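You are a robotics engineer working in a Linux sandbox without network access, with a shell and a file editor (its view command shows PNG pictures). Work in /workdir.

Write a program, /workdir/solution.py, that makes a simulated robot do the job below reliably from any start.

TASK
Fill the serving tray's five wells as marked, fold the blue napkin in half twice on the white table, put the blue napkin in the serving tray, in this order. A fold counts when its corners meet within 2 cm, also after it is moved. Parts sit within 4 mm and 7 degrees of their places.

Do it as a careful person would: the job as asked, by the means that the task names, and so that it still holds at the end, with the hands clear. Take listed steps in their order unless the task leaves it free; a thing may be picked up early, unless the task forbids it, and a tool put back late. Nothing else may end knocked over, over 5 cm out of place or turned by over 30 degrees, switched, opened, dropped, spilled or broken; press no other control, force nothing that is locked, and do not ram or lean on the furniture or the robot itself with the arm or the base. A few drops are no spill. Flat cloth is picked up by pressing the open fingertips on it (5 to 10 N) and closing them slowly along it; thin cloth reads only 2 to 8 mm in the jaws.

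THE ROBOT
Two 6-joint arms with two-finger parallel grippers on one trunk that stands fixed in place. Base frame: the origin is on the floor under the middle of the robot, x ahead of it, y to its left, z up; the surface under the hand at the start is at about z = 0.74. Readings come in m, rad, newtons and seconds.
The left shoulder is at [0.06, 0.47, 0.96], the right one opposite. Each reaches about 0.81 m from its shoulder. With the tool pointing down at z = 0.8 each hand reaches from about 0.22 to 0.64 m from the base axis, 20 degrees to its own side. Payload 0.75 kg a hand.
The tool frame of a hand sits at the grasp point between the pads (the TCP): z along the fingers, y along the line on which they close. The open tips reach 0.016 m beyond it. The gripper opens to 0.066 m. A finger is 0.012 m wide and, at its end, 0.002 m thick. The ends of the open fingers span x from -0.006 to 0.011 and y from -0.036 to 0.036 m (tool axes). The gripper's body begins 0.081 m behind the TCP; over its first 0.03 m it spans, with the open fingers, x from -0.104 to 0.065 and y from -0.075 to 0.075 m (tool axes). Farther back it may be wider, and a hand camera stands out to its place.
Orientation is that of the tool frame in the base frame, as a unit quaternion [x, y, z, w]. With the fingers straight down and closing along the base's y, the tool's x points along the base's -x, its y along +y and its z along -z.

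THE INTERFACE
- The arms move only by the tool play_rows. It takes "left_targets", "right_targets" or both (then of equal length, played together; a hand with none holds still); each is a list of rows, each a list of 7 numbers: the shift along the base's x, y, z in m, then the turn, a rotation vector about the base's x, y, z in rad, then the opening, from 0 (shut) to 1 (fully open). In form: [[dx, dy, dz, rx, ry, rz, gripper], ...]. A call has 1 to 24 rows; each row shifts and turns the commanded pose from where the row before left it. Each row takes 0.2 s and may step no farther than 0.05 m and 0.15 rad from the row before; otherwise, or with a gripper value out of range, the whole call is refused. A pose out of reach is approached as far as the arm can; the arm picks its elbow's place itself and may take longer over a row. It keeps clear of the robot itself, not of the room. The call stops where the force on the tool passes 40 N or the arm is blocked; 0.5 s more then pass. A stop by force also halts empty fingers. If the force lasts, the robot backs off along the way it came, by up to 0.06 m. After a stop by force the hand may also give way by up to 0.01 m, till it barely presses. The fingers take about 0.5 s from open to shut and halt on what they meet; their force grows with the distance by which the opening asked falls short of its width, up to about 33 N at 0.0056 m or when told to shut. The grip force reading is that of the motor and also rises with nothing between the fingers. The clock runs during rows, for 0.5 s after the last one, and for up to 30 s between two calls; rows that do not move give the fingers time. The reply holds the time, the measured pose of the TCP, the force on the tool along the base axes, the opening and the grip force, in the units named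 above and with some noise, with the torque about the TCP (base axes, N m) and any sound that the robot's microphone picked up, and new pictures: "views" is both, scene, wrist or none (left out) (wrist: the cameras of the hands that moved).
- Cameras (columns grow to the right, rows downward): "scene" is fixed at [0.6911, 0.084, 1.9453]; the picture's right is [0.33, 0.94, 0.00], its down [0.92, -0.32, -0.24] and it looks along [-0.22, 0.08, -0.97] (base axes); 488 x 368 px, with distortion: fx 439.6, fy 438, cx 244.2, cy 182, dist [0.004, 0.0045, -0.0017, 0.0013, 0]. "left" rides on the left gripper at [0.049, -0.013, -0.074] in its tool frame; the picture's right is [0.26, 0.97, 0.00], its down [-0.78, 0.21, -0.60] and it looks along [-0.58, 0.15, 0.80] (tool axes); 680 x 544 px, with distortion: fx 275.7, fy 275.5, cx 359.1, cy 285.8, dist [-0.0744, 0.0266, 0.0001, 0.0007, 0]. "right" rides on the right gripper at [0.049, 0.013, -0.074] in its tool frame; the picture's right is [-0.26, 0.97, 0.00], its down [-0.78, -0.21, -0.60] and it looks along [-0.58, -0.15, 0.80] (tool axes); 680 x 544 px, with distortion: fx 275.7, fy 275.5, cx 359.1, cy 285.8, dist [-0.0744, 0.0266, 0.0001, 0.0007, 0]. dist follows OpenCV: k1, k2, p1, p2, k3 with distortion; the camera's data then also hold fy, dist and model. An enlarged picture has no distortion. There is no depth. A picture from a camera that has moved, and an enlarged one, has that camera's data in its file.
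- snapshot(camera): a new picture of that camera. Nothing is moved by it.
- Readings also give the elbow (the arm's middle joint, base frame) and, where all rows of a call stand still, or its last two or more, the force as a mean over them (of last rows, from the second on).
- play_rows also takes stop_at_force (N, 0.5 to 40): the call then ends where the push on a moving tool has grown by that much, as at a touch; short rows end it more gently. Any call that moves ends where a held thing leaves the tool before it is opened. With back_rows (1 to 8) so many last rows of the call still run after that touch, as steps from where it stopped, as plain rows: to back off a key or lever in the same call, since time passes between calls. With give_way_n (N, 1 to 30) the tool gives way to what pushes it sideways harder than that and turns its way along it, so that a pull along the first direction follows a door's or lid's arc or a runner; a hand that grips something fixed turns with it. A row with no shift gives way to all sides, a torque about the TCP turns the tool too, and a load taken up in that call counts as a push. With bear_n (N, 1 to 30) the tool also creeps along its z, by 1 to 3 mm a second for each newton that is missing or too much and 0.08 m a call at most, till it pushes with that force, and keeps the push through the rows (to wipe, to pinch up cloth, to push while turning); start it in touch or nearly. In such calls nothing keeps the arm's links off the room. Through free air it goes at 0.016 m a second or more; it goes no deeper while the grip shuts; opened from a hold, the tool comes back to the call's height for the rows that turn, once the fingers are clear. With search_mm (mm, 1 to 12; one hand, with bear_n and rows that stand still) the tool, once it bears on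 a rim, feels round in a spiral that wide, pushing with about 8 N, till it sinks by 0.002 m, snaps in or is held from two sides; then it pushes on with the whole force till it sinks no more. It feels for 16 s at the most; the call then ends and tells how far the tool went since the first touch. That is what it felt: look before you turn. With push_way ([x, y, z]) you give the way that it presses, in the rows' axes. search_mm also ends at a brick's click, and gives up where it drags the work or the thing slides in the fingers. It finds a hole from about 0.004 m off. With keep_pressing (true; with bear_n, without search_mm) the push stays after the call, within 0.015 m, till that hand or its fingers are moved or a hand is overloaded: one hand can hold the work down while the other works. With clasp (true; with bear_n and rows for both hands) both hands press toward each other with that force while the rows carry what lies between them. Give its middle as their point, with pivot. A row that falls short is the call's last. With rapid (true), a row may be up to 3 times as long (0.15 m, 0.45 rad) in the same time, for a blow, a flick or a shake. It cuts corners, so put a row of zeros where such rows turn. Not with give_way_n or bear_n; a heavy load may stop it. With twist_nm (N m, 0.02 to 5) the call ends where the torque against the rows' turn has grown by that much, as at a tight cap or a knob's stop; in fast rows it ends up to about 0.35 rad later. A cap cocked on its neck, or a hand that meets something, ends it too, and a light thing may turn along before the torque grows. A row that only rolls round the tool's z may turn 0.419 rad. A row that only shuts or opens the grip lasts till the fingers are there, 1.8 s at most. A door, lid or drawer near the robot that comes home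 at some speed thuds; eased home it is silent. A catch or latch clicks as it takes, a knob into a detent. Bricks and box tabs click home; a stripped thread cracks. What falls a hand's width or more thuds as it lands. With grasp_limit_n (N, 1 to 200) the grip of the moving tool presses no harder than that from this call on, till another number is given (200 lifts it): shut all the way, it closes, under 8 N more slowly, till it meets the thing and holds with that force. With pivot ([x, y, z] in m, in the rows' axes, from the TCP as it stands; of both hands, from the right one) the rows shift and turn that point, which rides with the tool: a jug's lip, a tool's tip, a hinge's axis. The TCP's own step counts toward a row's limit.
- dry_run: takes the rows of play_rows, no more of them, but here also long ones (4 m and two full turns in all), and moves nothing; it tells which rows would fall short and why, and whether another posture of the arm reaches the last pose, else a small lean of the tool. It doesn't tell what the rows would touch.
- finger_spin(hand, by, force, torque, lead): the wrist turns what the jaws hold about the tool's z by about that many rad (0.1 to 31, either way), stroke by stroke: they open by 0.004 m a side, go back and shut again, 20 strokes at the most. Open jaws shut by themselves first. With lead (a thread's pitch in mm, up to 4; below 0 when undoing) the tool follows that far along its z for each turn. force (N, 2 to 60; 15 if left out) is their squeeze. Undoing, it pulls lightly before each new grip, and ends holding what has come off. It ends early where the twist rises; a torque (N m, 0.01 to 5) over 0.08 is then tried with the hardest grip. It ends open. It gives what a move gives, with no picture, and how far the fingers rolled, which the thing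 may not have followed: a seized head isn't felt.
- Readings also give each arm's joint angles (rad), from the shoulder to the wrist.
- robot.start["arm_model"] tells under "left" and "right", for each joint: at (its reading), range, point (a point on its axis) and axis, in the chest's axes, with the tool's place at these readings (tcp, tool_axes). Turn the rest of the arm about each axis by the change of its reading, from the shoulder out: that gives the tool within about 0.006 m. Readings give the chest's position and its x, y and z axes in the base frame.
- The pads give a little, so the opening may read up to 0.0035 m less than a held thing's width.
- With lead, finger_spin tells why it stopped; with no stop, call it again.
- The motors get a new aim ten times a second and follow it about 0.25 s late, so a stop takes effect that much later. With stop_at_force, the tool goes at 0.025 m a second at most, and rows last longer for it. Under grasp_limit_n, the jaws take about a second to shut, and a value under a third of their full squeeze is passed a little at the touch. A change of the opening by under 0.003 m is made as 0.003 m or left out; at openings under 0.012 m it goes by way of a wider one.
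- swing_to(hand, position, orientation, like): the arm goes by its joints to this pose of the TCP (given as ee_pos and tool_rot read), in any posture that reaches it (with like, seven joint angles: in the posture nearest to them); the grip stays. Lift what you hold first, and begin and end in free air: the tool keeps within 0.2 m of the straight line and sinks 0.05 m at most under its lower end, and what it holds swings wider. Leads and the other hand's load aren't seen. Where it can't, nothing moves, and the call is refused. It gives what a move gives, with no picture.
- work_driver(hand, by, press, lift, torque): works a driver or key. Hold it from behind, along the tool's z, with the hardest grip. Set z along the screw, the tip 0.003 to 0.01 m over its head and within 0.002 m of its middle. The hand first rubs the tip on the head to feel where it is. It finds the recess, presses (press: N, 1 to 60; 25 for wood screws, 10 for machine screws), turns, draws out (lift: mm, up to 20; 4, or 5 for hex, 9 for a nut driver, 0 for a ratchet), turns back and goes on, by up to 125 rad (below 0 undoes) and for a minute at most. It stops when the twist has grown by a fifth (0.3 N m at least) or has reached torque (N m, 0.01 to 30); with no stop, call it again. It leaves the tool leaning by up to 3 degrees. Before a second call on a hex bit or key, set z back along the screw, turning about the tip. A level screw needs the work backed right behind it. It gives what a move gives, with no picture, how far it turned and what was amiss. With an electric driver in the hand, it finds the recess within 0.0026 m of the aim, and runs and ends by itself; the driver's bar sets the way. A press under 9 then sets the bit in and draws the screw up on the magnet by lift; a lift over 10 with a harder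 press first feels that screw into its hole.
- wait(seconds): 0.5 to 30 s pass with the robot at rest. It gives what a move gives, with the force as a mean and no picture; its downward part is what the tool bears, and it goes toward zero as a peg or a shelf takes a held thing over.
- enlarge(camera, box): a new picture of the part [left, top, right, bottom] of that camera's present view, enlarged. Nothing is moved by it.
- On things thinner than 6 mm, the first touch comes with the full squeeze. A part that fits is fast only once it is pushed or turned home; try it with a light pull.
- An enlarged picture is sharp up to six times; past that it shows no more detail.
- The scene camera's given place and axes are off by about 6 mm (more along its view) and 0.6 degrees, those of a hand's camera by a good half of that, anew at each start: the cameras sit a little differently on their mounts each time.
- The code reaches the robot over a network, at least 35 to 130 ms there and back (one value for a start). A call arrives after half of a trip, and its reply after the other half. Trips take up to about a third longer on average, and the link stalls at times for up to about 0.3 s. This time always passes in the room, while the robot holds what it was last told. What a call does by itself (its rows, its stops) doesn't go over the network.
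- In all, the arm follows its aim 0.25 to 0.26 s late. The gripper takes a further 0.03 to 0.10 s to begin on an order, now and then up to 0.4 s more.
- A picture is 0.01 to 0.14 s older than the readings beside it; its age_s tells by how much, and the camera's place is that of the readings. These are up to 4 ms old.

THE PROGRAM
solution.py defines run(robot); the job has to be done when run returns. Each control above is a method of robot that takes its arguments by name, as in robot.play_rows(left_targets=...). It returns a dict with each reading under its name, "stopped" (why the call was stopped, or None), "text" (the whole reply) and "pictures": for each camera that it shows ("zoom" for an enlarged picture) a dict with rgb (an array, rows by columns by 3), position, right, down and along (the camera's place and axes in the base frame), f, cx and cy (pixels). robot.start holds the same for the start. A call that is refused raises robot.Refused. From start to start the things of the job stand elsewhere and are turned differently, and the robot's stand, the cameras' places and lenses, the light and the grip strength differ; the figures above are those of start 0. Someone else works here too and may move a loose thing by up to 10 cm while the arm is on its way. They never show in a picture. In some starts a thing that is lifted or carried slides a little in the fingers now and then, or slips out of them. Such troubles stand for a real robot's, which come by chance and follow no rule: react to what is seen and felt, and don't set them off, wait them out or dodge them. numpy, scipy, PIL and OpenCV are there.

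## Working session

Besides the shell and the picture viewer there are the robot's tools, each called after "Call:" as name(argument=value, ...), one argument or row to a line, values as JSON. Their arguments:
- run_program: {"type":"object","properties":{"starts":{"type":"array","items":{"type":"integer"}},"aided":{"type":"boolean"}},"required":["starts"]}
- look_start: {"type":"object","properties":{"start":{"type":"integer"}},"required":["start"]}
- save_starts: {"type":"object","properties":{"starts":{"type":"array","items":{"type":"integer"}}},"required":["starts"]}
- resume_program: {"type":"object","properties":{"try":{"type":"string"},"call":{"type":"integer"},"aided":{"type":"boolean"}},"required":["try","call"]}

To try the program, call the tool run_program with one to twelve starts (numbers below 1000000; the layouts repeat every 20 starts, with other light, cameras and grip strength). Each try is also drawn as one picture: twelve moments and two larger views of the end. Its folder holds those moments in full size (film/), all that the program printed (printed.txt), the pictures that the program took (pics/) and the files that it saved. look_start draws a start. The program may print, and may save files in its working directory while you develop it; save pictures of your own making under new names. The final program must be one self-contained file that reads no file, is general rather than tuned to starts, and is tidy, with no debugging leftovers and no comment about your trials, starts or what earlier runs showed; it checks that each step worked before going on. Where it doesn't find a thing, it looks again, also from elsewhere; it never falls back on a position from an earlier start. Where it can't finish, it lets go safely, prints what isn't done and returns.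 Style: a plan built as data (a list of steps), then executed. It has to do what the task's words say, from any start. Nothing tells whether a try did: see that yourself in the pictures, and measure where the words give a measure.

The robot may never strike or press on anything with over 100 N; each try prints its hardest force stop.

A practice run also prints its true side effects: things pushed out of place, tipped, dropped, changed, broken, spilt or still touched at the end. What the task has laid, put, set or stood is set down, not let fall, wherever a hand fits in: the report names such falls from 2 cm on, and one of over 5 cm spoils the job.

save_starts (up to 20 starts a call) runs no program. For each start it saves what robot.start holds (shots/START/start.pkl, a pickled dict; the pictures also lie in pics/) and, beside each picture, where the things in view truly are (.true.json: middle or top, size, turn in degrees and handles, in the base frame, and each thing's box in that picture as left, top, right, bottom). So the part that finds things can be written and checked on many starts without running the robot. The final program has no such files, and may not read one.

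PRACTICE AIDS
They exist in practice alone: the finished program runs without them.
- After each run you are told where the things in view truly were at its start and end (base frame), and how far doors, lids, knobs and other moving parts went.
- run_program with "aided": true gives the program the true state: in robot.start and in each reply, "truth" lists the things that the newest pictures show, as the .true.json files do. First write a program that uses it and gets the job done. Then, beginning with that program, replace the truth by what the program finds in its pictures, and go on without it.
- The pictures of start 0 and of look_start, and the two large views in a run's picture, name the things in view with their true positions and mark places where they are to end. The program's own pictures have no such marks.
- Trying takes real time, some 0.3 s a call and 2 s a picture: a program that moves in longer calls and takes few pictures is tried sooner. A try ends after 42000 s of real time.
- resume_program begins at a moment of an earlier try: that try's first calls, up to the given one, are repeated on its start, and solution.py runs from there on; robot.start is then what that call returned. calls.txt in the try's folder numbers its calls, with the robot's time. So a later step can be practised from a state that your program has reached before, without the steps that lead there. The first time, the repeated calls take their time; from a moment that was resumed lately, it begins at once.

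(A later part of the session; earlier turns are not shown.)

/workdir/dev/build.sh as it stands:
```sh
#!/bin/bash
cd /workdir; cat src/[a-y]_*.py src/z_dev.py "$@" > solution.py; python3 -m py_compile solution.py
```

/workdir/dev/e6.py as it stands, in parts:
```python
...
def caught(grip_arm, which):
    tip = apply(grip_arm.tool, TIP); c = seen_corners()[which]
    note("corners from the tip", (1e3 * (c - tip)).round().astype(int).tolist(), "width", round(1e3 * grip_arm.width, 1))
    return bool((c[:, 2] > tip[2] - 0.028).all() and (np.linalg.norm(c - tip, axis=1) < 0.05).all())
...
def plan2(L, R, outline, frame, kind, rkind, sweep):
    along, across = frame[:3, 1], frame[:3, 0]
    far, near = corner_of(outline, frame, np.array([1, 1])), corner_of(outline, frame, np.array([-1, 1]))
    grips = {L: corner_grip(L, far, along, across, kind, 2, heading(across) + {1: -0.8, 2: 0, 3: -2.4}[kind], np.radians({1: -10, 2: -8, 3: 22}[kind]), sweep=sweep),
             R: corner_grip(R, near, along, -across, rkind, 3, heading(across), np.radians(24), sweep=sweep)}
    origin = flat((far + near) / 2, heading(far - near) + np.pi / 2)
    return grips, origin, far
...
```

```bash
cd /workdir && sed -i 's/{1: -10, 2: -8, 3: 22}/{1: -10, 2: -8, 3: 18}/' dev/e6.py && dev/build.sh dev/base.py dev/e6.py
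```

```text
(no output)
```

Call:
run_program(
  starts=[0,1,2,3,4,5,7,8,9,10,11,18],
  aided=true,
)

```text
start 0: the program ran to its end; ended at 124 s after 80 calls; force stops 0; side effects: none; picture: runs/015_start0/film.png
truly, at the start (base frame, m): serving tray middle [0.568, 0.34, 0.756], turned 86.0 degrees; juice glass middle [0.585, 0.424, 0.786], turned 86.0 degrees; green dip pot middle [0.676, 0.372, 0.769], turned 86.0 degrees; yellow butter pot middle [0.668, 0.272, 0.767], turned 86.0 degrees; white salt shaker middle [0.571, 0.245, 0.773], turned 86.0 degrees; black pepper shaker middle [0.578, 0.329, 0.773], turned 86.0 degrees; blue napkin middle [0.445, -0.02, 0.74], its own corners [[0.261, 0.169, 0.741], [0.259, -0.194, 0.741], [0.62, -0.203, 0.741], [0.622, 0.161, 0.741]], 100% lying open; white table top [0.52, 0.13, 0.74], turned -90.0 degrees; serving tray top [0.61, 0.337, 0.746], turned 86.0 degrees
truly, at the end (base frame, m): serving tray middle [0.568, 0.34, 0.756], turned 86.0 degrees; juice glass middle [0.585, 0.424, 0.786], turned 86.0 degrees; green dip pot middle [0.676, 0.372, 0.769], turned 86.0 degrees; yellow butter pot middle [0.668, 0.272, 0.767], turned 86.0 degrees; white salt shaker middle [0.571, 0.245, 0.773], turned 86.0 degrees; black pepper shaker middle [0.578, 0.329, 0.773], turned 86.0 degrees; blue napkin middle [0.463, -0.013, 0.742], its own corners [[0.525, 0.167, 0.744], [0.562, -0.18, 0.741], [0.566, -0.184, 0.742], [0.523, 0.159, 0.743]], 52% lying open; white table top [0.52, 0.13, 0.74], turned -90.0 degrees; serving tray top [0.61, 0.337, 0.746], turned 86.0 degrees

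start 1: the program ran to its end; ended at 142 s after 60 calls; force stops 0; side effects: none; picture: runs/015_start1/film.png
truly, at the start (base frame, m): serving tray middle [0.503, 0.396, 0.756], turned -98.0 degrees; juice glass middle [0.481, 0.313, 0.786], turned -98.0 degrees; green dip pot middle [0.393, 0.371, 0.769], turned -98.0 degrees; yellow butter pot middle [0.407, 0.47, 0.767], turned -98.0 degrees; white salt shaker middle [0.506, 0.492, 0.773], turned -98.0 degrees; black pepper shaker middle [0.494, 0.407, 0.773], turned -98.0 degrees; blue napkin middle [0.485, -0.081, 0.74], its own corners [[0.329, 0.131, 0.741], [0.28, -0.227, 0.741], [0.633, -0.286, 0.741], [0.685, 0.074, 0.741]], 100% lying open; white table top [0.52, 0.13, 0.74], turned -90.0 degrees; serving tray top [0.462, 0.402, 0.746], turned -98.0 degrees
truly, at the end (base frame, m): serving tray middle [0.503, 0.396, 0.756], turned -98.0 degrees; juice glass middle [0.481, 0.313, 0.786], turned -98.0 degrees; green dip pot middle [0.393, 0.371, 0.769], turned -98.0 degrees; yellow butter pot middle [0.407, 0.47, 0.767], turned -98.0 degrees; white salt shaker middle [0.506, 0.492, 0.773], turned -98.0 degrees; black pepper shaker middle [0.494, 0.407, 0.773], turned -98.0 degrees; blue napkin middle [0.436, 0.054, 0.751], its own corners [[0.32, 0.054, 0.746], [0.339, 0.023, 0.745], [0.313, 0.062, 0.741], [0.338, 0.053, 0.758]], 23% lying open; white table top [0.52, 0.13, 0.74], turned -90.0 degrees; serving tray top [0.462, 0.402, 0.746], turned -98.0 degrees; sauce caddy leaflet middle [0.694, -0.585, 0.873], turned -90.0 degrees

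start 2: the program ran to its end; ended at 131 s after 59 calls; force stops 0; side effects: none; picture: runs/015_start2/film.png
truly, at the start (base frame, m): serving tray middle [0.565, 0.343, 0.756], turned -88.0 degrees; juice glass middle [0.557, 0.258, 0.786], turned -88.0 degrees; green dip pot middle [0.461, 0.3, 0.769], turned -88.0 degrees; yellow butter pot middle [0.458, 0.4, 0.767], turned -88.0 degrees; white salt shaker middle [0.552, 0.438, 0.773], turned -88.0 degrees; black pepper shaker middle [0.554, 0.353, 0.773], turned -88.0 degrees; blue napkin middle [0.442, -0.074, 0.74], its own corners [[0.27, 0.125, 0.741], [0.247, -0.237, 0.741], [0.606, -0.266, 0.741], [0.628, 0.096, 0.741]], 100% lying open; white table top [0.52, 0.13, 0.74], turned -90.0 degrees; serving tray top [0.523, 0.342, 0.746], turned -88.0 degrees
truly, at the end (base frame, m): serving tray middle [0.565, 0.343, 0.756], turned -88.0 degrees; juice glass middle [0.557, 0.258, 0.786], turned -88.0 degrees; green dip pot middle [0.461, 0.3, 0.769], turned -88.0 degrees; yellow butter pot middle [0.458, 0.4, 0.767], turned -88.0 degrees; white salt shaker middle [0.552, 0.438, 0.773], turned -88.0 degrees; black pepper shaker middle [0.554, 0.353, 0.773], turned -88.0 degrees; blue napkin middle [0.422, 0.042, 0.748], its own corners [[0.364, 0.135, 0.76], [0.326, 0.039, 0.754], [0.366, 0.147, 0.741], [0.372, 0.146, 0.758]], 26% lying open; white table top [0.52, 0.13, 0.74], turned -90.0 degrees; serving tray top [0.523, 0.342, 0.746], turned -88.0 degrees; yellow screw cap middle [0.28, -0.493, 0.757], turned 0.0 degrees; red screw cap middle [0.28, -0.428, 0.757], turned 0.0 degrees; blue screw cap middle [0.28, -0.558, 0.757], turned 0.0 degrees; white dripper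 middle [0.355, -0.501, 0.76], turned 0.0 degrees; white dripper middle [0.355, -0.453, 0.76], turned 0.0 degrees; white dripper middle [0.355, -0.549, 0.76], turned 0.0 degrees; green screw cap middle [0.28, -0.623, 0.757], turned 0.0 degrees

start 3: the program ran to its end; ended at 101 s after 46 calls; force stops 0; side effects: none; picture: runs/015_start3/film.png
truly, at the start (base frame, m): serving tray middle [0.558, 0.372, 0.756], turned -77.0 degrees; juice glass middle [0.567, 0.287, 0.786], turned -77.0 degrees; green dip pot middle [0.464, 0.31, 0.769], turned -77.0 degrees; yellow butter pot middle [0.442, 0.408, 0.767], turned -77.0 degrees; white salt shaker middle [0.527, 0.463, 0.773], turned -77.0 degrees; black pepper shaker middle [0.546, 0.38, 0.773], turned -77.0 degrees; blue napkin middle [0.495, -0.02, 0.74], its own corners [[0.311, 0.169, 0.741], [0.309, -0.194, 0.741], [0.67, -0.203, 0.741], [0.672, 0.161, 0.741]], 100% lying open; white table top [0.57, 0.13, 0.74], turned -90.0 degrees; serving tray top [0.517, 0.363, 0.746], turned -77.0 degrees
truly, at the end (base frame, m): serving tray middle [0.558, 0.372, 0.756], turned -77.0 degrees; juice glass middle [0.567, 0.287, 0.786], turned -77.0 degrees; green dip pot middle [0.464, 0.31, 0.769], turned -77.0 degrees; yellow butter pot middle [0.442, 0.408, 0.767], turned -77.0 degrees; white salt shaker middle [0.527, 0.463, 0.773], turned -77.0 degrees; black pepper shaker middle [0.546, 0.38, 0.773], turned -77.0 degrees; blue napkin middle [0.403, 0.006, 0.745], its own corners [[0.326, 0.085, 0.741], [0.3, 0.056, 0.741], [0.351, 0.102, 0.741], [0.33, 0.088, 0.742]], 29% lying open; white table top [0.57, 0.13, 0.74], turned -90.0 degrees; serving tray top [0.517, 0.363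, 0.746], turned -77.0 degrees; yellow screw cap middle [0.33, -0.493, 0.757], turned 0.0 degrees; red screw cap middle [0.33, -0.428, 0.757], turned 0.0 degrees; blue screw cap middle [0.33, -0.558, 0.757], turned 0.0 degrees; white dripper middle [0.405, -0.501, 0.76], turned 0.0 degrees; white dripper middle [0.405, -0.453, 0.76], turned 0.0 degrees; green screw cap middle [0.33, -0.623, 0.757], turned 0.0 degrees; white dripper middle [0.405, -0.549, 0.76], turned 0.0 degrees

start 4: the program ran to its end; ended at 77 s after 34 calls; force stops 0; side effects: none; picture: runs/015_start4/film.png
truly, at the start (base frame, m): serving tray middle [0.465, 0.354, 0.756], turned -94.0 degrees; juice glass middle [0.45, 0.27, 0.786], turned -94.0 degrees; green dip pot middle [0.358, 0.321, 0.769], turned -94.0 degrees; yellow butter pot middle [0.364, 0.421, 0.767], turned -94.0 degrees; white salt shaker middle [0.461, 0.45, 0.773], turned -94.0 degrees; black pepper shaker middle [0.456, 0.365, 0.773], turned -94.0 degrees; blue napkin middle [0.477, -0.009, 0.74], its own corners [[0.269, 0.152, 0.741], [0.318, -0.206, 0.741], [0.675, -0.165, 0.741], [0.626, 0.194, 0.741]], 100% lying open; white table top [0.57, 0.13, 0.74], turned -90.0 degrees; serving tray top [0.424, 0.357, 0.746], turned -94.0 degrees
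truly, at the end (base frame, m): serving tray middle [0.465, 0.354, 0.756], turned -94.0 degrees; juice glass middle [0.45, 0.27, 0.786], turned -94.0 degrees; green dip pot middle [0.358, 0.321, 0.769], turned -94.0 degrees; yellow butter pot middle [0.364, 0.421, 0.767], turned -94.0 degrees; white salt shaker middle [0.461, 0.45, 0.773], turned -94.0 degrees; black pepper shaker middle [0.456, 0.365, 0.773], turned -94.0 degrees; blue napkin middle [0.368, -0.031, 0.749], its own corners [[0.404, 0.041, 0.742], [0.25, -0.132, 0.738], [0.302, 0.1, 0.741], [0.271, 0.098, 0.741]], 36% lying open; white table top [0.57, 0.13, 0.74], turned -90.0 degrees; serving tray top [0.424, 0.357, 0.746], turned -94.0 degrees; yellow screw cap middle [0.33, -0.493, 0.757], turned 0.0 degrees; blue screw cap middle [0.33, -0.558, 0.757], turned 0.0 degrees; red screw cap middle [0.33, -0.428, 0.757], turned 0.0 degrees; green screw cap middle [0.33, -0.623, 0.757], turned 0.0 degrees; white dripper middle [0.405, -0.501, 0.76], turned 0.0 degrees; white dripper middle [0.405, -0.549, 0.76], turned 0.0 degrees; white dripper middle [0.405, -0.453, 0.76], turned 0.0 degrees

start 5: the program ran to its end; ended at 172 s after 77 calls; force stops 0; side effects: none; picture: runs/015_start5/film.png
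truly, at the start (base frame, m): serving tray middle [0.476, 0.392, 0.756], turned 81.0 degrees; juice glass middle [0.499, 0.475, 0.786], turned 81.0 degrees; green dip pot middle [0.586, 0.416, 0.769], turned 81.0 degrees; yellow butter pot middle [0.57, 0.317, 0.767], turned 81.0 degrees; white salt shaker middle [0.471, 0.297, 0.773], turned 81.0 degrees; black pepper shaker middle [0.484, 0.381, 0.773], turned 81.0 degrees; blue napkin middle [0.479, -0.053, 0.74], its own corners [[0.296, 0.136, 0.741], [0.293, -0.227, 0.741], [0.653, -0.236, 0.741], [0.656, 0.127, 0.741]], 100% lying open; white table top [0.57, 0.13, 0.74], turned -90.0 degrees; serving tray top [0.517, 0.386, 0.746], turned 81.0 degrees
truly, at the end (base frame, m): serving tray middle [0.476, 0.392, 0.756], turned 81.0 degrees; juice glass middle [0.499, 0.475, 0.786], turned 81.0 degrees; green dip pot middle [0.586, 0.416, 0.769], turned 81.0 degrees; yellow butter pot middle [0.57, 0.317, 0.767], turned 81.0 degrees; white salt shaker middle [0.471, 0.297, 0.773], turned 81.0 degrees; black pepper shaker middle [0.484, 0.381, 0.773], turned 81.0 degrees; blue napkin middle [0.394, 0.045, 0.751], its own corners [[0.35, 0.104, 0.777], [0.295, 0.1, 0.741], [0.363, 0.118, 0.742], [0.353, 0.109, 0.771]], 23% lying open; white table top [0.57, 0.13, 0.74], turned -90.0 degrees; serving tray top [0.517, 0.386, 0.746], turned 81.0 degrees; yellow screw cap middle [0.33, -0.493, 0.757], turned 0.0 degrees; blue screw cap middle [0.33, -0.558, 0.757], turned 0.0 degrees; red screw cap middle [0.33, -0.428, 0.757], turned 0.0 degrees; green screw cap middle [0.33, -0.623, 0.757], turned 0.0 degrees; white dripper middle [0.405, -0.501, 0.76], turned 0.0 degrees; white dripper middle [0.405, -0.549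, 0.76], turned 0.0 degrees; white dripper middle [0.405, -0.453, 0.76], turned 0.0 degrees

start 7: the program ran to its end; ended at 119 s after 51 calls; force stops 0; side effects: none; picture: runs/015_start7/film.png
truly, at the start (base frame, m): serving tray middle [0.461, 0.385, 0.756], turned 177.0 degrees; juice glass middle [0.377, 0.399, 0.786], turned 177.0 degrees; green dip pot middle [0.427, 0.492, 0.769], turned 177.0 degrees; yellow butter pot middle [0.526, 0.487, 0.767], turned 177.0 degrees; white salt shaker middle [0.557, 0.39, 0.773], turned 177.0 degrees; black pepper shaker middle [0.472, 0.394, 0.773], turned 177.0 degrees; blue napkin middle [0.481, -0.078, 0.74], its own corners [[0.306, 0.119, 0.741], [0.288, -0.244, 0.741], [0.647, -0.268, 0.741], [0.665, 0.094, 0.741]], 100% lying open; white table top [0.57, 0.13, 0.74], turned -90.0 degrees; serving tray top [0.463, 0.426, 0.746], turned 177.0 degrees
truly, at the end (base frame, m): serving tray middle [0.461, 0.385, 0.756], turned 177.0 degrees; juice glass middle [0.377, 0.399, 0.786], turned 177.0 degrees; green dip pot middle [0.427, 0.492, 0.769], turned 177.0 degrees; yellow butter pot middle [0.526, 0.487, 0.767], turned 177.0 degrees; white salt shaker middle [0.557, 0.39, 0.773], turned 177.0 degrees; black pepper shaker middle [0.472, 0.394, 0.773], turned 177.0 degrees; blue napkin middle [0.446, -0.04, 0.742], its own corners [[0.497, 0.146, 0.747], [0.557, -0.2, 0.741], [0.567, -0.196, 0.741], [0.483, 0.141, 0.742]], 51% lying open; white table top [0.57, 0.13, 0.74], turned -90.0 degrees

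start 8: the program ran to its end; ended at 215 s after 96 calls; force stops 0; side effects: none; picture: runs/015_start8/film.png
truly, at the start (base frame, m): serving tray middle [0.453, 0.354, 0.756], turned -94.0 degrees; juice glass middle [0.437, 0.27, 0.786], turned -94.0 degrees; green dip pot middle [0.346, 0.321, 0.769], turned -94.0 degrees; yellow butter pot middle [0.352, 0.421, 0.767], turned -94.0 degrees; white salt shaker middle [0.449, 0.45, 0.773], turned -94.0 degrees; black pepper shaker middle [0.444, 0.365, 0.773], turned -94.0 degrees; blue napkin middle [0.424, -0.084, 0.74], its own corners [[0.265, 0.126, 0.741], [0.219, -0.234, 0.741], [0.575, -0.287, 0.741], [0.621, 0.074, 0.741]], 100% lying open; white table top [0.52, 0.08, 0.74], turned -90.0 degrees; serving tray top [0.412, 0.357, 0.746], turned -94.0 degrees
truly, at the end (base frame, m): serving tray middle [0.453, 0.354, 0.756], turned -94.0 degrees; juice glass middle [0.437, 0.27, 0.786], turned -94.0 degrees; green dip pot middle [0.346, 0.321, 0.769], turned -94.0 degrees; yellow butter pot middle [0.352, 0.421, 0.767], turned -94.0 degrees; white salt shaker middle [0.449, 0.45, 0.773], turned -94.0 degrees; black pepper shaker middle [0.444, 0.365, 0.773], turned -94.0 degrees; blue napkin middle [0.427, 0.037, 0.749], its own corners [[0.335, 0.043, 0.751], [0.357, 0.028, 0.74], [0.347, 0.07, 0.74], [0.339, 0.051, 0.749]], 26% lying open; white table top [0.52, 0.08, 0.74], turned -90.0 degrees; serving tray top [0.412, 0.357, 0.746], turned -94.0 degrees; red screw cap middle [0.28, -0.478, 0.757], turned 0.0 degrees; sauce caddy middle [0.475, -0.585, 0.758], turned -90.0 degrees; dripper stand middle [0.355, -0.575, 0.748], turned -90.0 degrees; sauce caddy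 leaflet middle [0.694, -0.635, 0.873], turned -90.0 degrees

start 9: the program ran to its end; ended at 99 s after 45 calls; force stops 0; side effects: none; picture: runs/015_start9/film.png
truly, at the start (base frame, m): serving tray middle [0.446, 0.347, 0.756], turned -91.0 degrees; juice glass middle [0.434, 0.262, 0.786], turned -91.0 degrees; green dip pot middle [0.34, 0.309, 0.769], turned -91.0 degrees; yellow butter pot middle [0.342, 0.409, 0.767], turned -91.0 degrees; white salt shaker middle [0.438, 0.442, 0.773], turned -91.0 degrees; black pepper shaker middle [0.436, 0.357, 0.773], turned -91.0 degrees; blue napkin middle [0.462, -0.107, 0.74], its own corners [[0.293, 0.095, 0.741], [0.264, -0.267, 0.741], [0.623, -0.302, 0.741], [0.651, 0.06, 0.741]], 100% lying open; white table top [0.52, 0.08, 0.74], turned -90.0 degrees; serving tray top [0.405, 0.348, 0.746], turned -91.0 degrees
truly, at the end (base frame, m): serving tray middle [0.446, 0.347, 0.756], turned -91.0 degrees; juice glass middle [0.434, 0.262, 0.786], turned -91.0 degrees; green dip pot middle [0.34, 0.309, 0.769], turned -91.0 degrees; yellow butter pot middle [0.342, 0.409, 0.767], turned -91.0 degrees; white salt shaker middle [0.438, 0.442, 0.773], turned -91.0 degrees; black pepper shaker middle [0.436, 0.357, 0.773], turned -91.0 degrees; blue napkin middle [0.402, 0.026, 0.747], its own corners [[0.415, 0.098, 0.771], [0.361, 0.1, 0.741], [0.369, 0.122, 0.741], [0.428, 0.095, 0.758]], 25% lying open; white table top [0.52, 0.08, 0.74], turned -90.0 degrees; serving tray top [0.405, 0.348, 0.746], turned -91.0 degrees; red screw cap middle [0.28, -0.478, 0.757], turned 0.0 degrees; yellow screw cap middle [0.28, -0.543, 0.757], turned 0.0 degrees; white dripper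 middle [0.355, -0.503, 0.76], turned 0.0 degrees; blue screw cap middle [0.28, -0.608, 0.757], turned 0.0 degrees; white dripper middle [0.355, -0.551, 0.76], turned 0.0 degrees; white dripper middle [0.355, -0.599, 0.76], turned 0.0 degrees; dripper stand middle [0.355, -0.575, 0.748], turned -90.0 degrees

start 10: the program ran to its end; ended at 110 s after 49 calls; force stops 0; side effects: none; picture: runs/015_start10/film.png
truly, at the start (base frame, m): serving tray middle [0.608, 0.373, 0.756], turned -12.0 degrees; juice glass middle [0.69, 0.347, 0.786], turned -12.0 degrees; green dip pot middle [0.627, 0.263, 0.769], turned -12.0 degrees; yellow butter pot middle [0.529, 0.283, 0.767], turned -12.0 degrees; white salt shaker middle [0.513, 0.383, 0.773], turned -12.0 degrees; black pepper shaker middle [0.597, 0.366, 0.773], turned -12.0 degrees; blue napkin middle [0.506, -0.069, 0.74], its own corners [[0.336, 0.132, 0.741], [0.309, -0.229, 0.741], [0.667, -0.263, 0.741], [0.695, 0.099, 0.741]], 100% lying open; white table top [0.57, 0.13, 0.74], turned -90.0 degrees; serving tray top [0.6, 0.333, 0.746], turned -12.0 degrees
truly, at the end (base frame, m): serving tray middle [0.608, 0.373, 0.756], turned -12.0 degrees; juice glass middle [0.69, 0.347, 0.786], turned -12.0 degrees; green dip pot middle [0.627, 0.263, 0.769], turned -12.0 degrees; yellow butter pot middle [0.529, 0.283, 0.767], turned -12.0 degrees; white salt shaker middle [0.513, 0.383, 0.773], turned -12.0 degrees; black pepper shaker middle [0.597, 0.366, 0.773], turned -12.0 degrees; blue napkin middle [0.461, 0.0, 0.742], its own corners [[0.497, 0.189, 0.748], [0.577, -0.153, 0.741], [0.582, -0.155, 0.742], [0.504, 0.179, 0.745]], 52% lying open; white table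 top [0.57, 0.13, 0.74], turned -90.0 degrees; serving tray top [0.6, 0.333, 0.746], turned -12.0 degrees

start 11: the program ran to its end; ended at 110 s after 50 calls; force stops 0; side effects: none; picture: runs/015_start11/film.png
truly, at the start (base frame, m): serving tray middle [0.527, 0.384, 0.756], turned 85.0 degrees; juice glass middle [0.544, 0.468, 0.786], turned 85.0 degrees; green dip pot middle [0.635, 0.415, 0.769], turned 85.0 degrees; yellow butter pot middle [0.627, 0.316, 0.767], turned 85.0 degrees; white salt shaker middle [0.529, 0.289, 0.773], turned 85.0 degrees; black pepper shaker middle [0.536, 0.373, 0.773], turned 85.0 degrees; blue napkin middle [0.467, -0.003, 0.74], its own corners [[0.259, 0.158, 0.741], [0.308, -0.202, 0.741], [0.665, -0.159, 0.741], [0.616, 0.201, 0.741]], 100% lying open; white table top [0.52, 0.18, 0.74], turned -90.0 degrees; serving tray top [0.569, 0.381, 0.746], turned 85.0 degrees
truly, at the end (base frame, m): serving tray middle [0.527, 0.384, 0.756], turned 85.0 degrees; juice glass middle [0.544, 0.468, 0.786], turned 85.0 degrees; green dip pot middle [0.635, 0.415, 0.769], turned 85.0 degrees; yellow butter pot middle [0.627, 0.316, 0.767], turned 85.0 degrees; white salt shaker middle [0.529, 0.289, 0.773], turned 85.0 degrees; black pepper shaker middle [0.536, 0.373, 0.773], turned 85.0 degrees; blue napkin middle [0.447, -0.049, 0.743], its own corners [[0.522, 0.129, 0.758], [0.539, -0.215, 0.741], [0.542, -0.219, 0.742], [0.533, 0.085, 0.75]], 50% lying open; white table top [0.52, 0.18, 0.74], turned -90.0 degrees; serving tray top [0.569, 0.381, 0.746], turned 85.0 degrees

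start 18: the program ran to its end; ended at 147 s after 69 calls; force stops 0; side effects: none; picture: runs/015_start18/film.png
truly, at the start (base frame, m): serving tray middle [0.462, 0.382, 0.756], turned -13.0 degrees; juice glass middle [0.543, 0.354, 0.786], turned -13.0 degrees; green dip pot middle [0.478, 0.271, 0.769], turned -13.0 degrees; yellow butter pot middle [0.381, 0.293, 0.767], turned -13.0 degrees; white salt shaker middle [0.367, 0.393, 0.773], turned -13.0 degrees; black pepper shaker middle [0.45, 0.374, 0.773], turned -13.0 degrees; blue napkin middle [0.491, -0.081, 0.74], its own corners [[0.293, 0.093, 0.741], [0.32, -0.269, 0.741], [0.679, -0.249, 0.741], [0.652, 0.113, 0.741]], 100% lying open; white table top [0.57, 0.13, 0.74], turned -90.0 degrees; serving tray top [0.453, 0.342, 0.746], turned -13.0 degrees
truly, at the end (base frame, m): serving tray middle [0.462, 0.382, 0.756], turned -13.0 degrees; juice glass middle [0.543, 0.354, 0.786], turned -13.0 degrees; green dip pot middle [0.478, 0.271, 0.769], turned -13.0 degrees; yellow butter pot middle [0.381, 0.293, 0.767], turned -13.0 degrees; white salt shaker middle [0.367, 0.393, 0.773], turned -13.0 degrees; black pepper shaker middle [0.45, 0.374, 0.773], turned -13.0 degrees; blue napkin middle [0.366, 0.019, 0.745], its own corners [[0.286, 0.107, 0.757], [0.27, 0.063, 0.741], [0.287, 0.096, 0.741], [0.293, 0.112, 0.747]], 27% lying open; white table top [0.57, 0.13, 0.74], turned -90.0 degrees; serving tray top [0.453, 0.342, 0.746], turned -13.0 degrees; yellow screw cap middle [0.33, -0.493, 0.757], turned 0.0 degrees; red screw cap middle [0.33, -0.428, 0.757], turned 0.0 degrees; blue screw cap middle [0.33, -0.558, 0.757], turned 0.0 degrees; green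 screw cap middle [0.33, -0.623, 0.757], turned 0.0 degrees; white dripper middle [0.405, -0.501, 0.76], turned 0.0 degrees; white dripper middle [0.405, -0.453, 0.76], turned 0.0 degrees; white dripper middle [0.405, -0.549, 0.76], turned 0.0 degrees
```

```bash
cd /workdir && head -3 runs/015_start0/log.txt | cut -c1-320; for s in 0 1 2 3 4 5 7 8 9 10 11 18; do echo "== $s $(grep -o 't=[0-9.]* ([0-9]*)' runs/015_start$s/log.txt | tail -1) oor $(grep -c 'out of reach' runs/015_start$s/log.txt)"; grep -h "VARIANT\|WORST\|PINCH\|TROUBLE\|FAILED\|from the tip" runs/015_start$s/log.txt | sed 's/, /,/g; s/corners from the tip//' | cut -c1-160; done
```

```text
VARIANT 1 5 2 0.0 1
    every row is in reach
[1] t=3.5 (14) | l [ 240.6  557.  1001.8] F[4.  0.2 2.8] T[3. 7. 9.] w66.1 | r [ 239.5 -495.7 1013.5] F[4.2 0.  1.5] T[  5.  -8. -12.] w66.1 
== 0 t=124.2 (2154) oor 45
VARIANT 1 5 2 0.0 1
     [[-3,2,-2],[4,-3,0]] width 2.7
PINCH2 1 5 0.0 False right 2 0.0
     [[7,0,-5],[8,0,-6]] width 1.9
PINCH2 2 5 0.0 False right 2 0.0
TROUBLE a pose is out of the arm's reach
== 1 t=141.7 (2801) oor 0
VARIANT 2 9 2 0.0 2
     [[6,1,-4],[12,2,-4]] width 1.8
PINCH2 2 9 0.0 True right 2 1.6
WORST fold2 34 [[3,-3],[-10,-15],[-1,18],[9,0]]
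     [[-13,-12,-32],[-16,-24,-39],[-5,6,-39],[0,-12,-5]] width 0.8
PINCH4 2 9 0.0 False
WORST fold2 32 [[-4,-1],[-7,-13],[4,17],[8,-4]]
     [[-5,4,3],[-4,2,-4],[-9,7,8],[9,-8,16]] width 2.4
PINCH4 3 9 0.0 True
WORST moved 47 [[-8,6],[12,-25],[-14,14],[10,5]]
== 2 t=130.5 (2711) oor 4
VARIANT 3 5 4 0.0 3
     [[10,14,11],[15,13,0]] width 3.5
PINCH2 3 5 0.0 False right 4 0.0
     [[-15,9,3],[5,-2,13]] width 2.8
PINCH2 1 5 0.0 False right 4 0.0
     [[9,0,13],[18,0,11]] width 2.4
PINCH2 2 5 0.0 True right 4 1.8
WORST fold2 117 [[7,18],[-31,-78],[9,30],[15,29]]
== 3 t=101.1 (1964) oor 0
VARIANT 1 9 4 0.0 2
     [[2,-2,4],[9,-7,-3]] width 2.3
PINCH2 1 9 0.0 False right 4 0.0
     [[2,-2,0],[3,-2,0]] width 2.1
PINCH2 2 9 0.0 True right 4 1.6
WORST fold2 69 [[-1,2],[-27,-27],[24,19],[3,5]]
== 4 t=76.6 (1367) oor 0
VARIANT 2 5 2 0.6 3
     [[11,1,-3],[14,2,11]] width 2.0
PINCH2 2 5 0.6 True right 2 1.7
WORST fold2 238 [[97,14],[-57,-159],[-5,73],[-36,71]]
== 5 t=172.2 (2896) oor 0
VARIANT 3 9 2 0.6 1
     [[16,15,-7],[9,18,2]] width 3.4
PINCH2 3 9 0.6 False right 2 0.0
     [[1,1,1],[3,1,8]] width 2.7
PINCH2 1 9 0.6 True right 2 1.5
WORST fold2 26 [[1,-4],[-7,-10],[0,16],[6,-2]]
     [[6,-2,-5],[-3,2,-33],[15,13,-13],[14,2,-7]] width 2.7
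PINCH4 1 9 0.6 False
WORST fold2 26 [[0,-6],[-12,-6],[4,14],[8,-4]]
     [[15,-19,-27],[6,-23,-38],[26,0,-38],[22,-15,-29]] width 0.0
PINCH4 2 9 0.6 False
WORST fold2 32 [[-2,-4],[-13,-10],[8,14],[7,-1]]
     [[20,-12,18],[6,8,-29],[20,-3,-6],[25,-4,12]] width 1.9
PINCH4 3 9 0.6 False
== 7 t=119.3 (2250) oor 0
VARIANT 2 9 4 0.6 1
     [[9,3,1],[7,4,22]] width 2.8
PINCH2 2 9 0.6 False right 4 0.0
     [[9,15,18],[5,9,24]] width 2.4
PINCH2 3 9 0.6 False right 4 1.2
     [[6,-2,6],[5,-2,7]] width 2.0
PINCH2 1 9 0.6 False right 4 0.0
== 8 t=214.5 (4036) oor 0
VARIANT 3 5 2 0.0 2
     [[13,18,-2],[14,13,2]] width 2.7
PINCH2 3 5 0.0 False right 2 0.0
     [[0,1,3],[-1,1,5]] width 1.9
PINCH2 1 5 0.0 False right 2 0.8
     [[9,2,-3],[2,1,4]] width 2.7
PINCH2 2 5 0.0 True right 2 1.6
WORST fold2 34 [[-8,8],[-6,-19],[14,8],[0,3]]
     [[-7,8,-40],[8,-21,-41],[21,9,-41],[0,3,0]] width 1.4
PINCH4 2 5 0.0 False
WORST fold2 36 [[-11,6],[4,-22],[17,8],[-9,8]]
     [[-2,2,10],[5,-13,-37],[11,-9,-15],[-1,0,24]] width 1.6
PINCH4 3 5 0.0 False
WORST fold2 27 [[-8,0],[3,-13],[11,13],[-5,1]]
     [[-2,-3,4],[-2,4,-24],[16,20,-10],[3,2,2]] width 3.0
PINCH4 1 5 0.0 True
WORST moved 43 [[-10,-5],[12,-20],[2,22],[-6,3]]
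== 9 t=98.8 (1844) oor 0
VARIANT 1 9 2 0.0 1
     [[2,1,8],[11,-6,3]] width 2.5
PINCH2 1 9 0.0 False right 2 0.0
     [[6,1,-2],[2,1,10]] width 2.5
PINCH2 2 9 0.0 True right 2 1.9
WORST fold2 69 [[22,-6],[-32,-4],[-24,18],[35,-9]]
== 10 t=110.2 (1993) oor 0
VARIANT 2 5 4 0.0 2
     [[7,1,-4],[2,2,16]] width 2.4
PINCH2 2 5 0.0 False right 4 0.0
     [[5,6,24],[6,5,25]] width 3.1
PINCH2 3 5 0.0 False right 4 0.0
     [[-9,10,10],[8,-3,12]] width 2.0
PINCH2 1 5 0.0 False right 4 0.0
== 11 t=109.6 (2077) oor 0
VARIANT 3 9 4 0.0 3
     [[13,14,-5],[13,9,8]] width 3.3
PINCH2 3 9 0.0 False right 4 0.0
     [[27,-4,17],[17,-8,20]] width 1.8
PINCH2 1 9 0.0 False right 4 0.0
     [[3,4,18],[22,2,10]] width 1.8
PINCH2 2 9 0.0 False right 4 0.0
== 18 t=146.5 (2759) oor 0
VARIANT 1 5 4 0.0 1
     [[-7,7,-3],[-1,3,-1]] width 1.8
PINCH2 1 5 0.0 False right 4 0.0
     [[-2,7,0],[-1,8,1]] width 1.8
PINCH2 2 5 0.0 True right 4 1.8
WORST fold2 39 [[3,3],[-15,-21],[-1,10],[12,7]]
     [[-5,10,-41],[-17,-26,-45],[-1,1,-45],[10,11,-2]] width 1.8
PINCH4 1 5 0.0 False
WORST fold2 42 [[2,12],[-14,-25],[4,3],[8,11]]
     [[-1,1,-2],[-25,-42,-47],[-10,-10,-47],[-2,1,1]] width 1.8
PINCH4 2 5 0.0 False
WORST fold2 54 [[2,12],[-14,-32],[3,2],[9,18]]
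```

```bash
cd /workdir && ls && ls dev src runs | head -120 && wc -l src/*.py dev/base.py dev/e6.py
```

```text
__pycache__
dev
pics
runs
shots
solution.py
src
start0
dev:
base.py
build.sh
col.py
e.py
e1.py
e2.py
e3.py
e3a.py
e3b.py
e4.py
e5.py
e6.py
errm.py
fing.pkl
fing.py
fing2.py
fric.py
lag.py
layouts.txt
lib0.py
m_left0.png
m_left1.png
m_right0.png
m_right1.png
m_scene0.png
m_scene1.png
mont.py
o0.png
o5.png
o9.png
offl.py
old_cloth_see.py
pic.py
t.png
t1.py
t2.py
t3.py
t4.py
t5.py
t6.py
t_a.png
t_b.png
tile.py
trayfits.pkl
traym.py
util.py

runs:
002_start9
003_start9
004_start9
005_start0
005_start5
005_start9
006_start0
006_start5
006_start9
007_start0
007_start1
007_start10
007_start11
007_start2
007_start3
007_start4
007_start5
007_start6
007_start7
007_start8
007_start9
008_start0
008_start1
008_start10
008_start11
008_start2
008_start3
008_start4
008_start5
008_start6
008_start7
008_start8
008_start9
009_start0
010_start19
011_start19
012_start0
012_start1
012_start10
012_start11
012_start2
012_start3
012_start4
012_start5
012_start6
012_start7
012_start8
012_start9
013_start0
013_start1
013_start10
013_start11
013_start13
013_start2
013_start3
013_start4
013_start5
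013_start7
013_start8
013_start9
014_start0
014_start1
014_start10
014_start11
014_start2
014_start3
014_start4
014_start5
014_start6
014_start7
014_start8
  248 src/a_geom.py
  320 src/b_arm.py
  139 src/c_cloth_see.py
   35 src/z_dev.py
   96 dev/base.py
  106 dev/e6.py
  944 total
```

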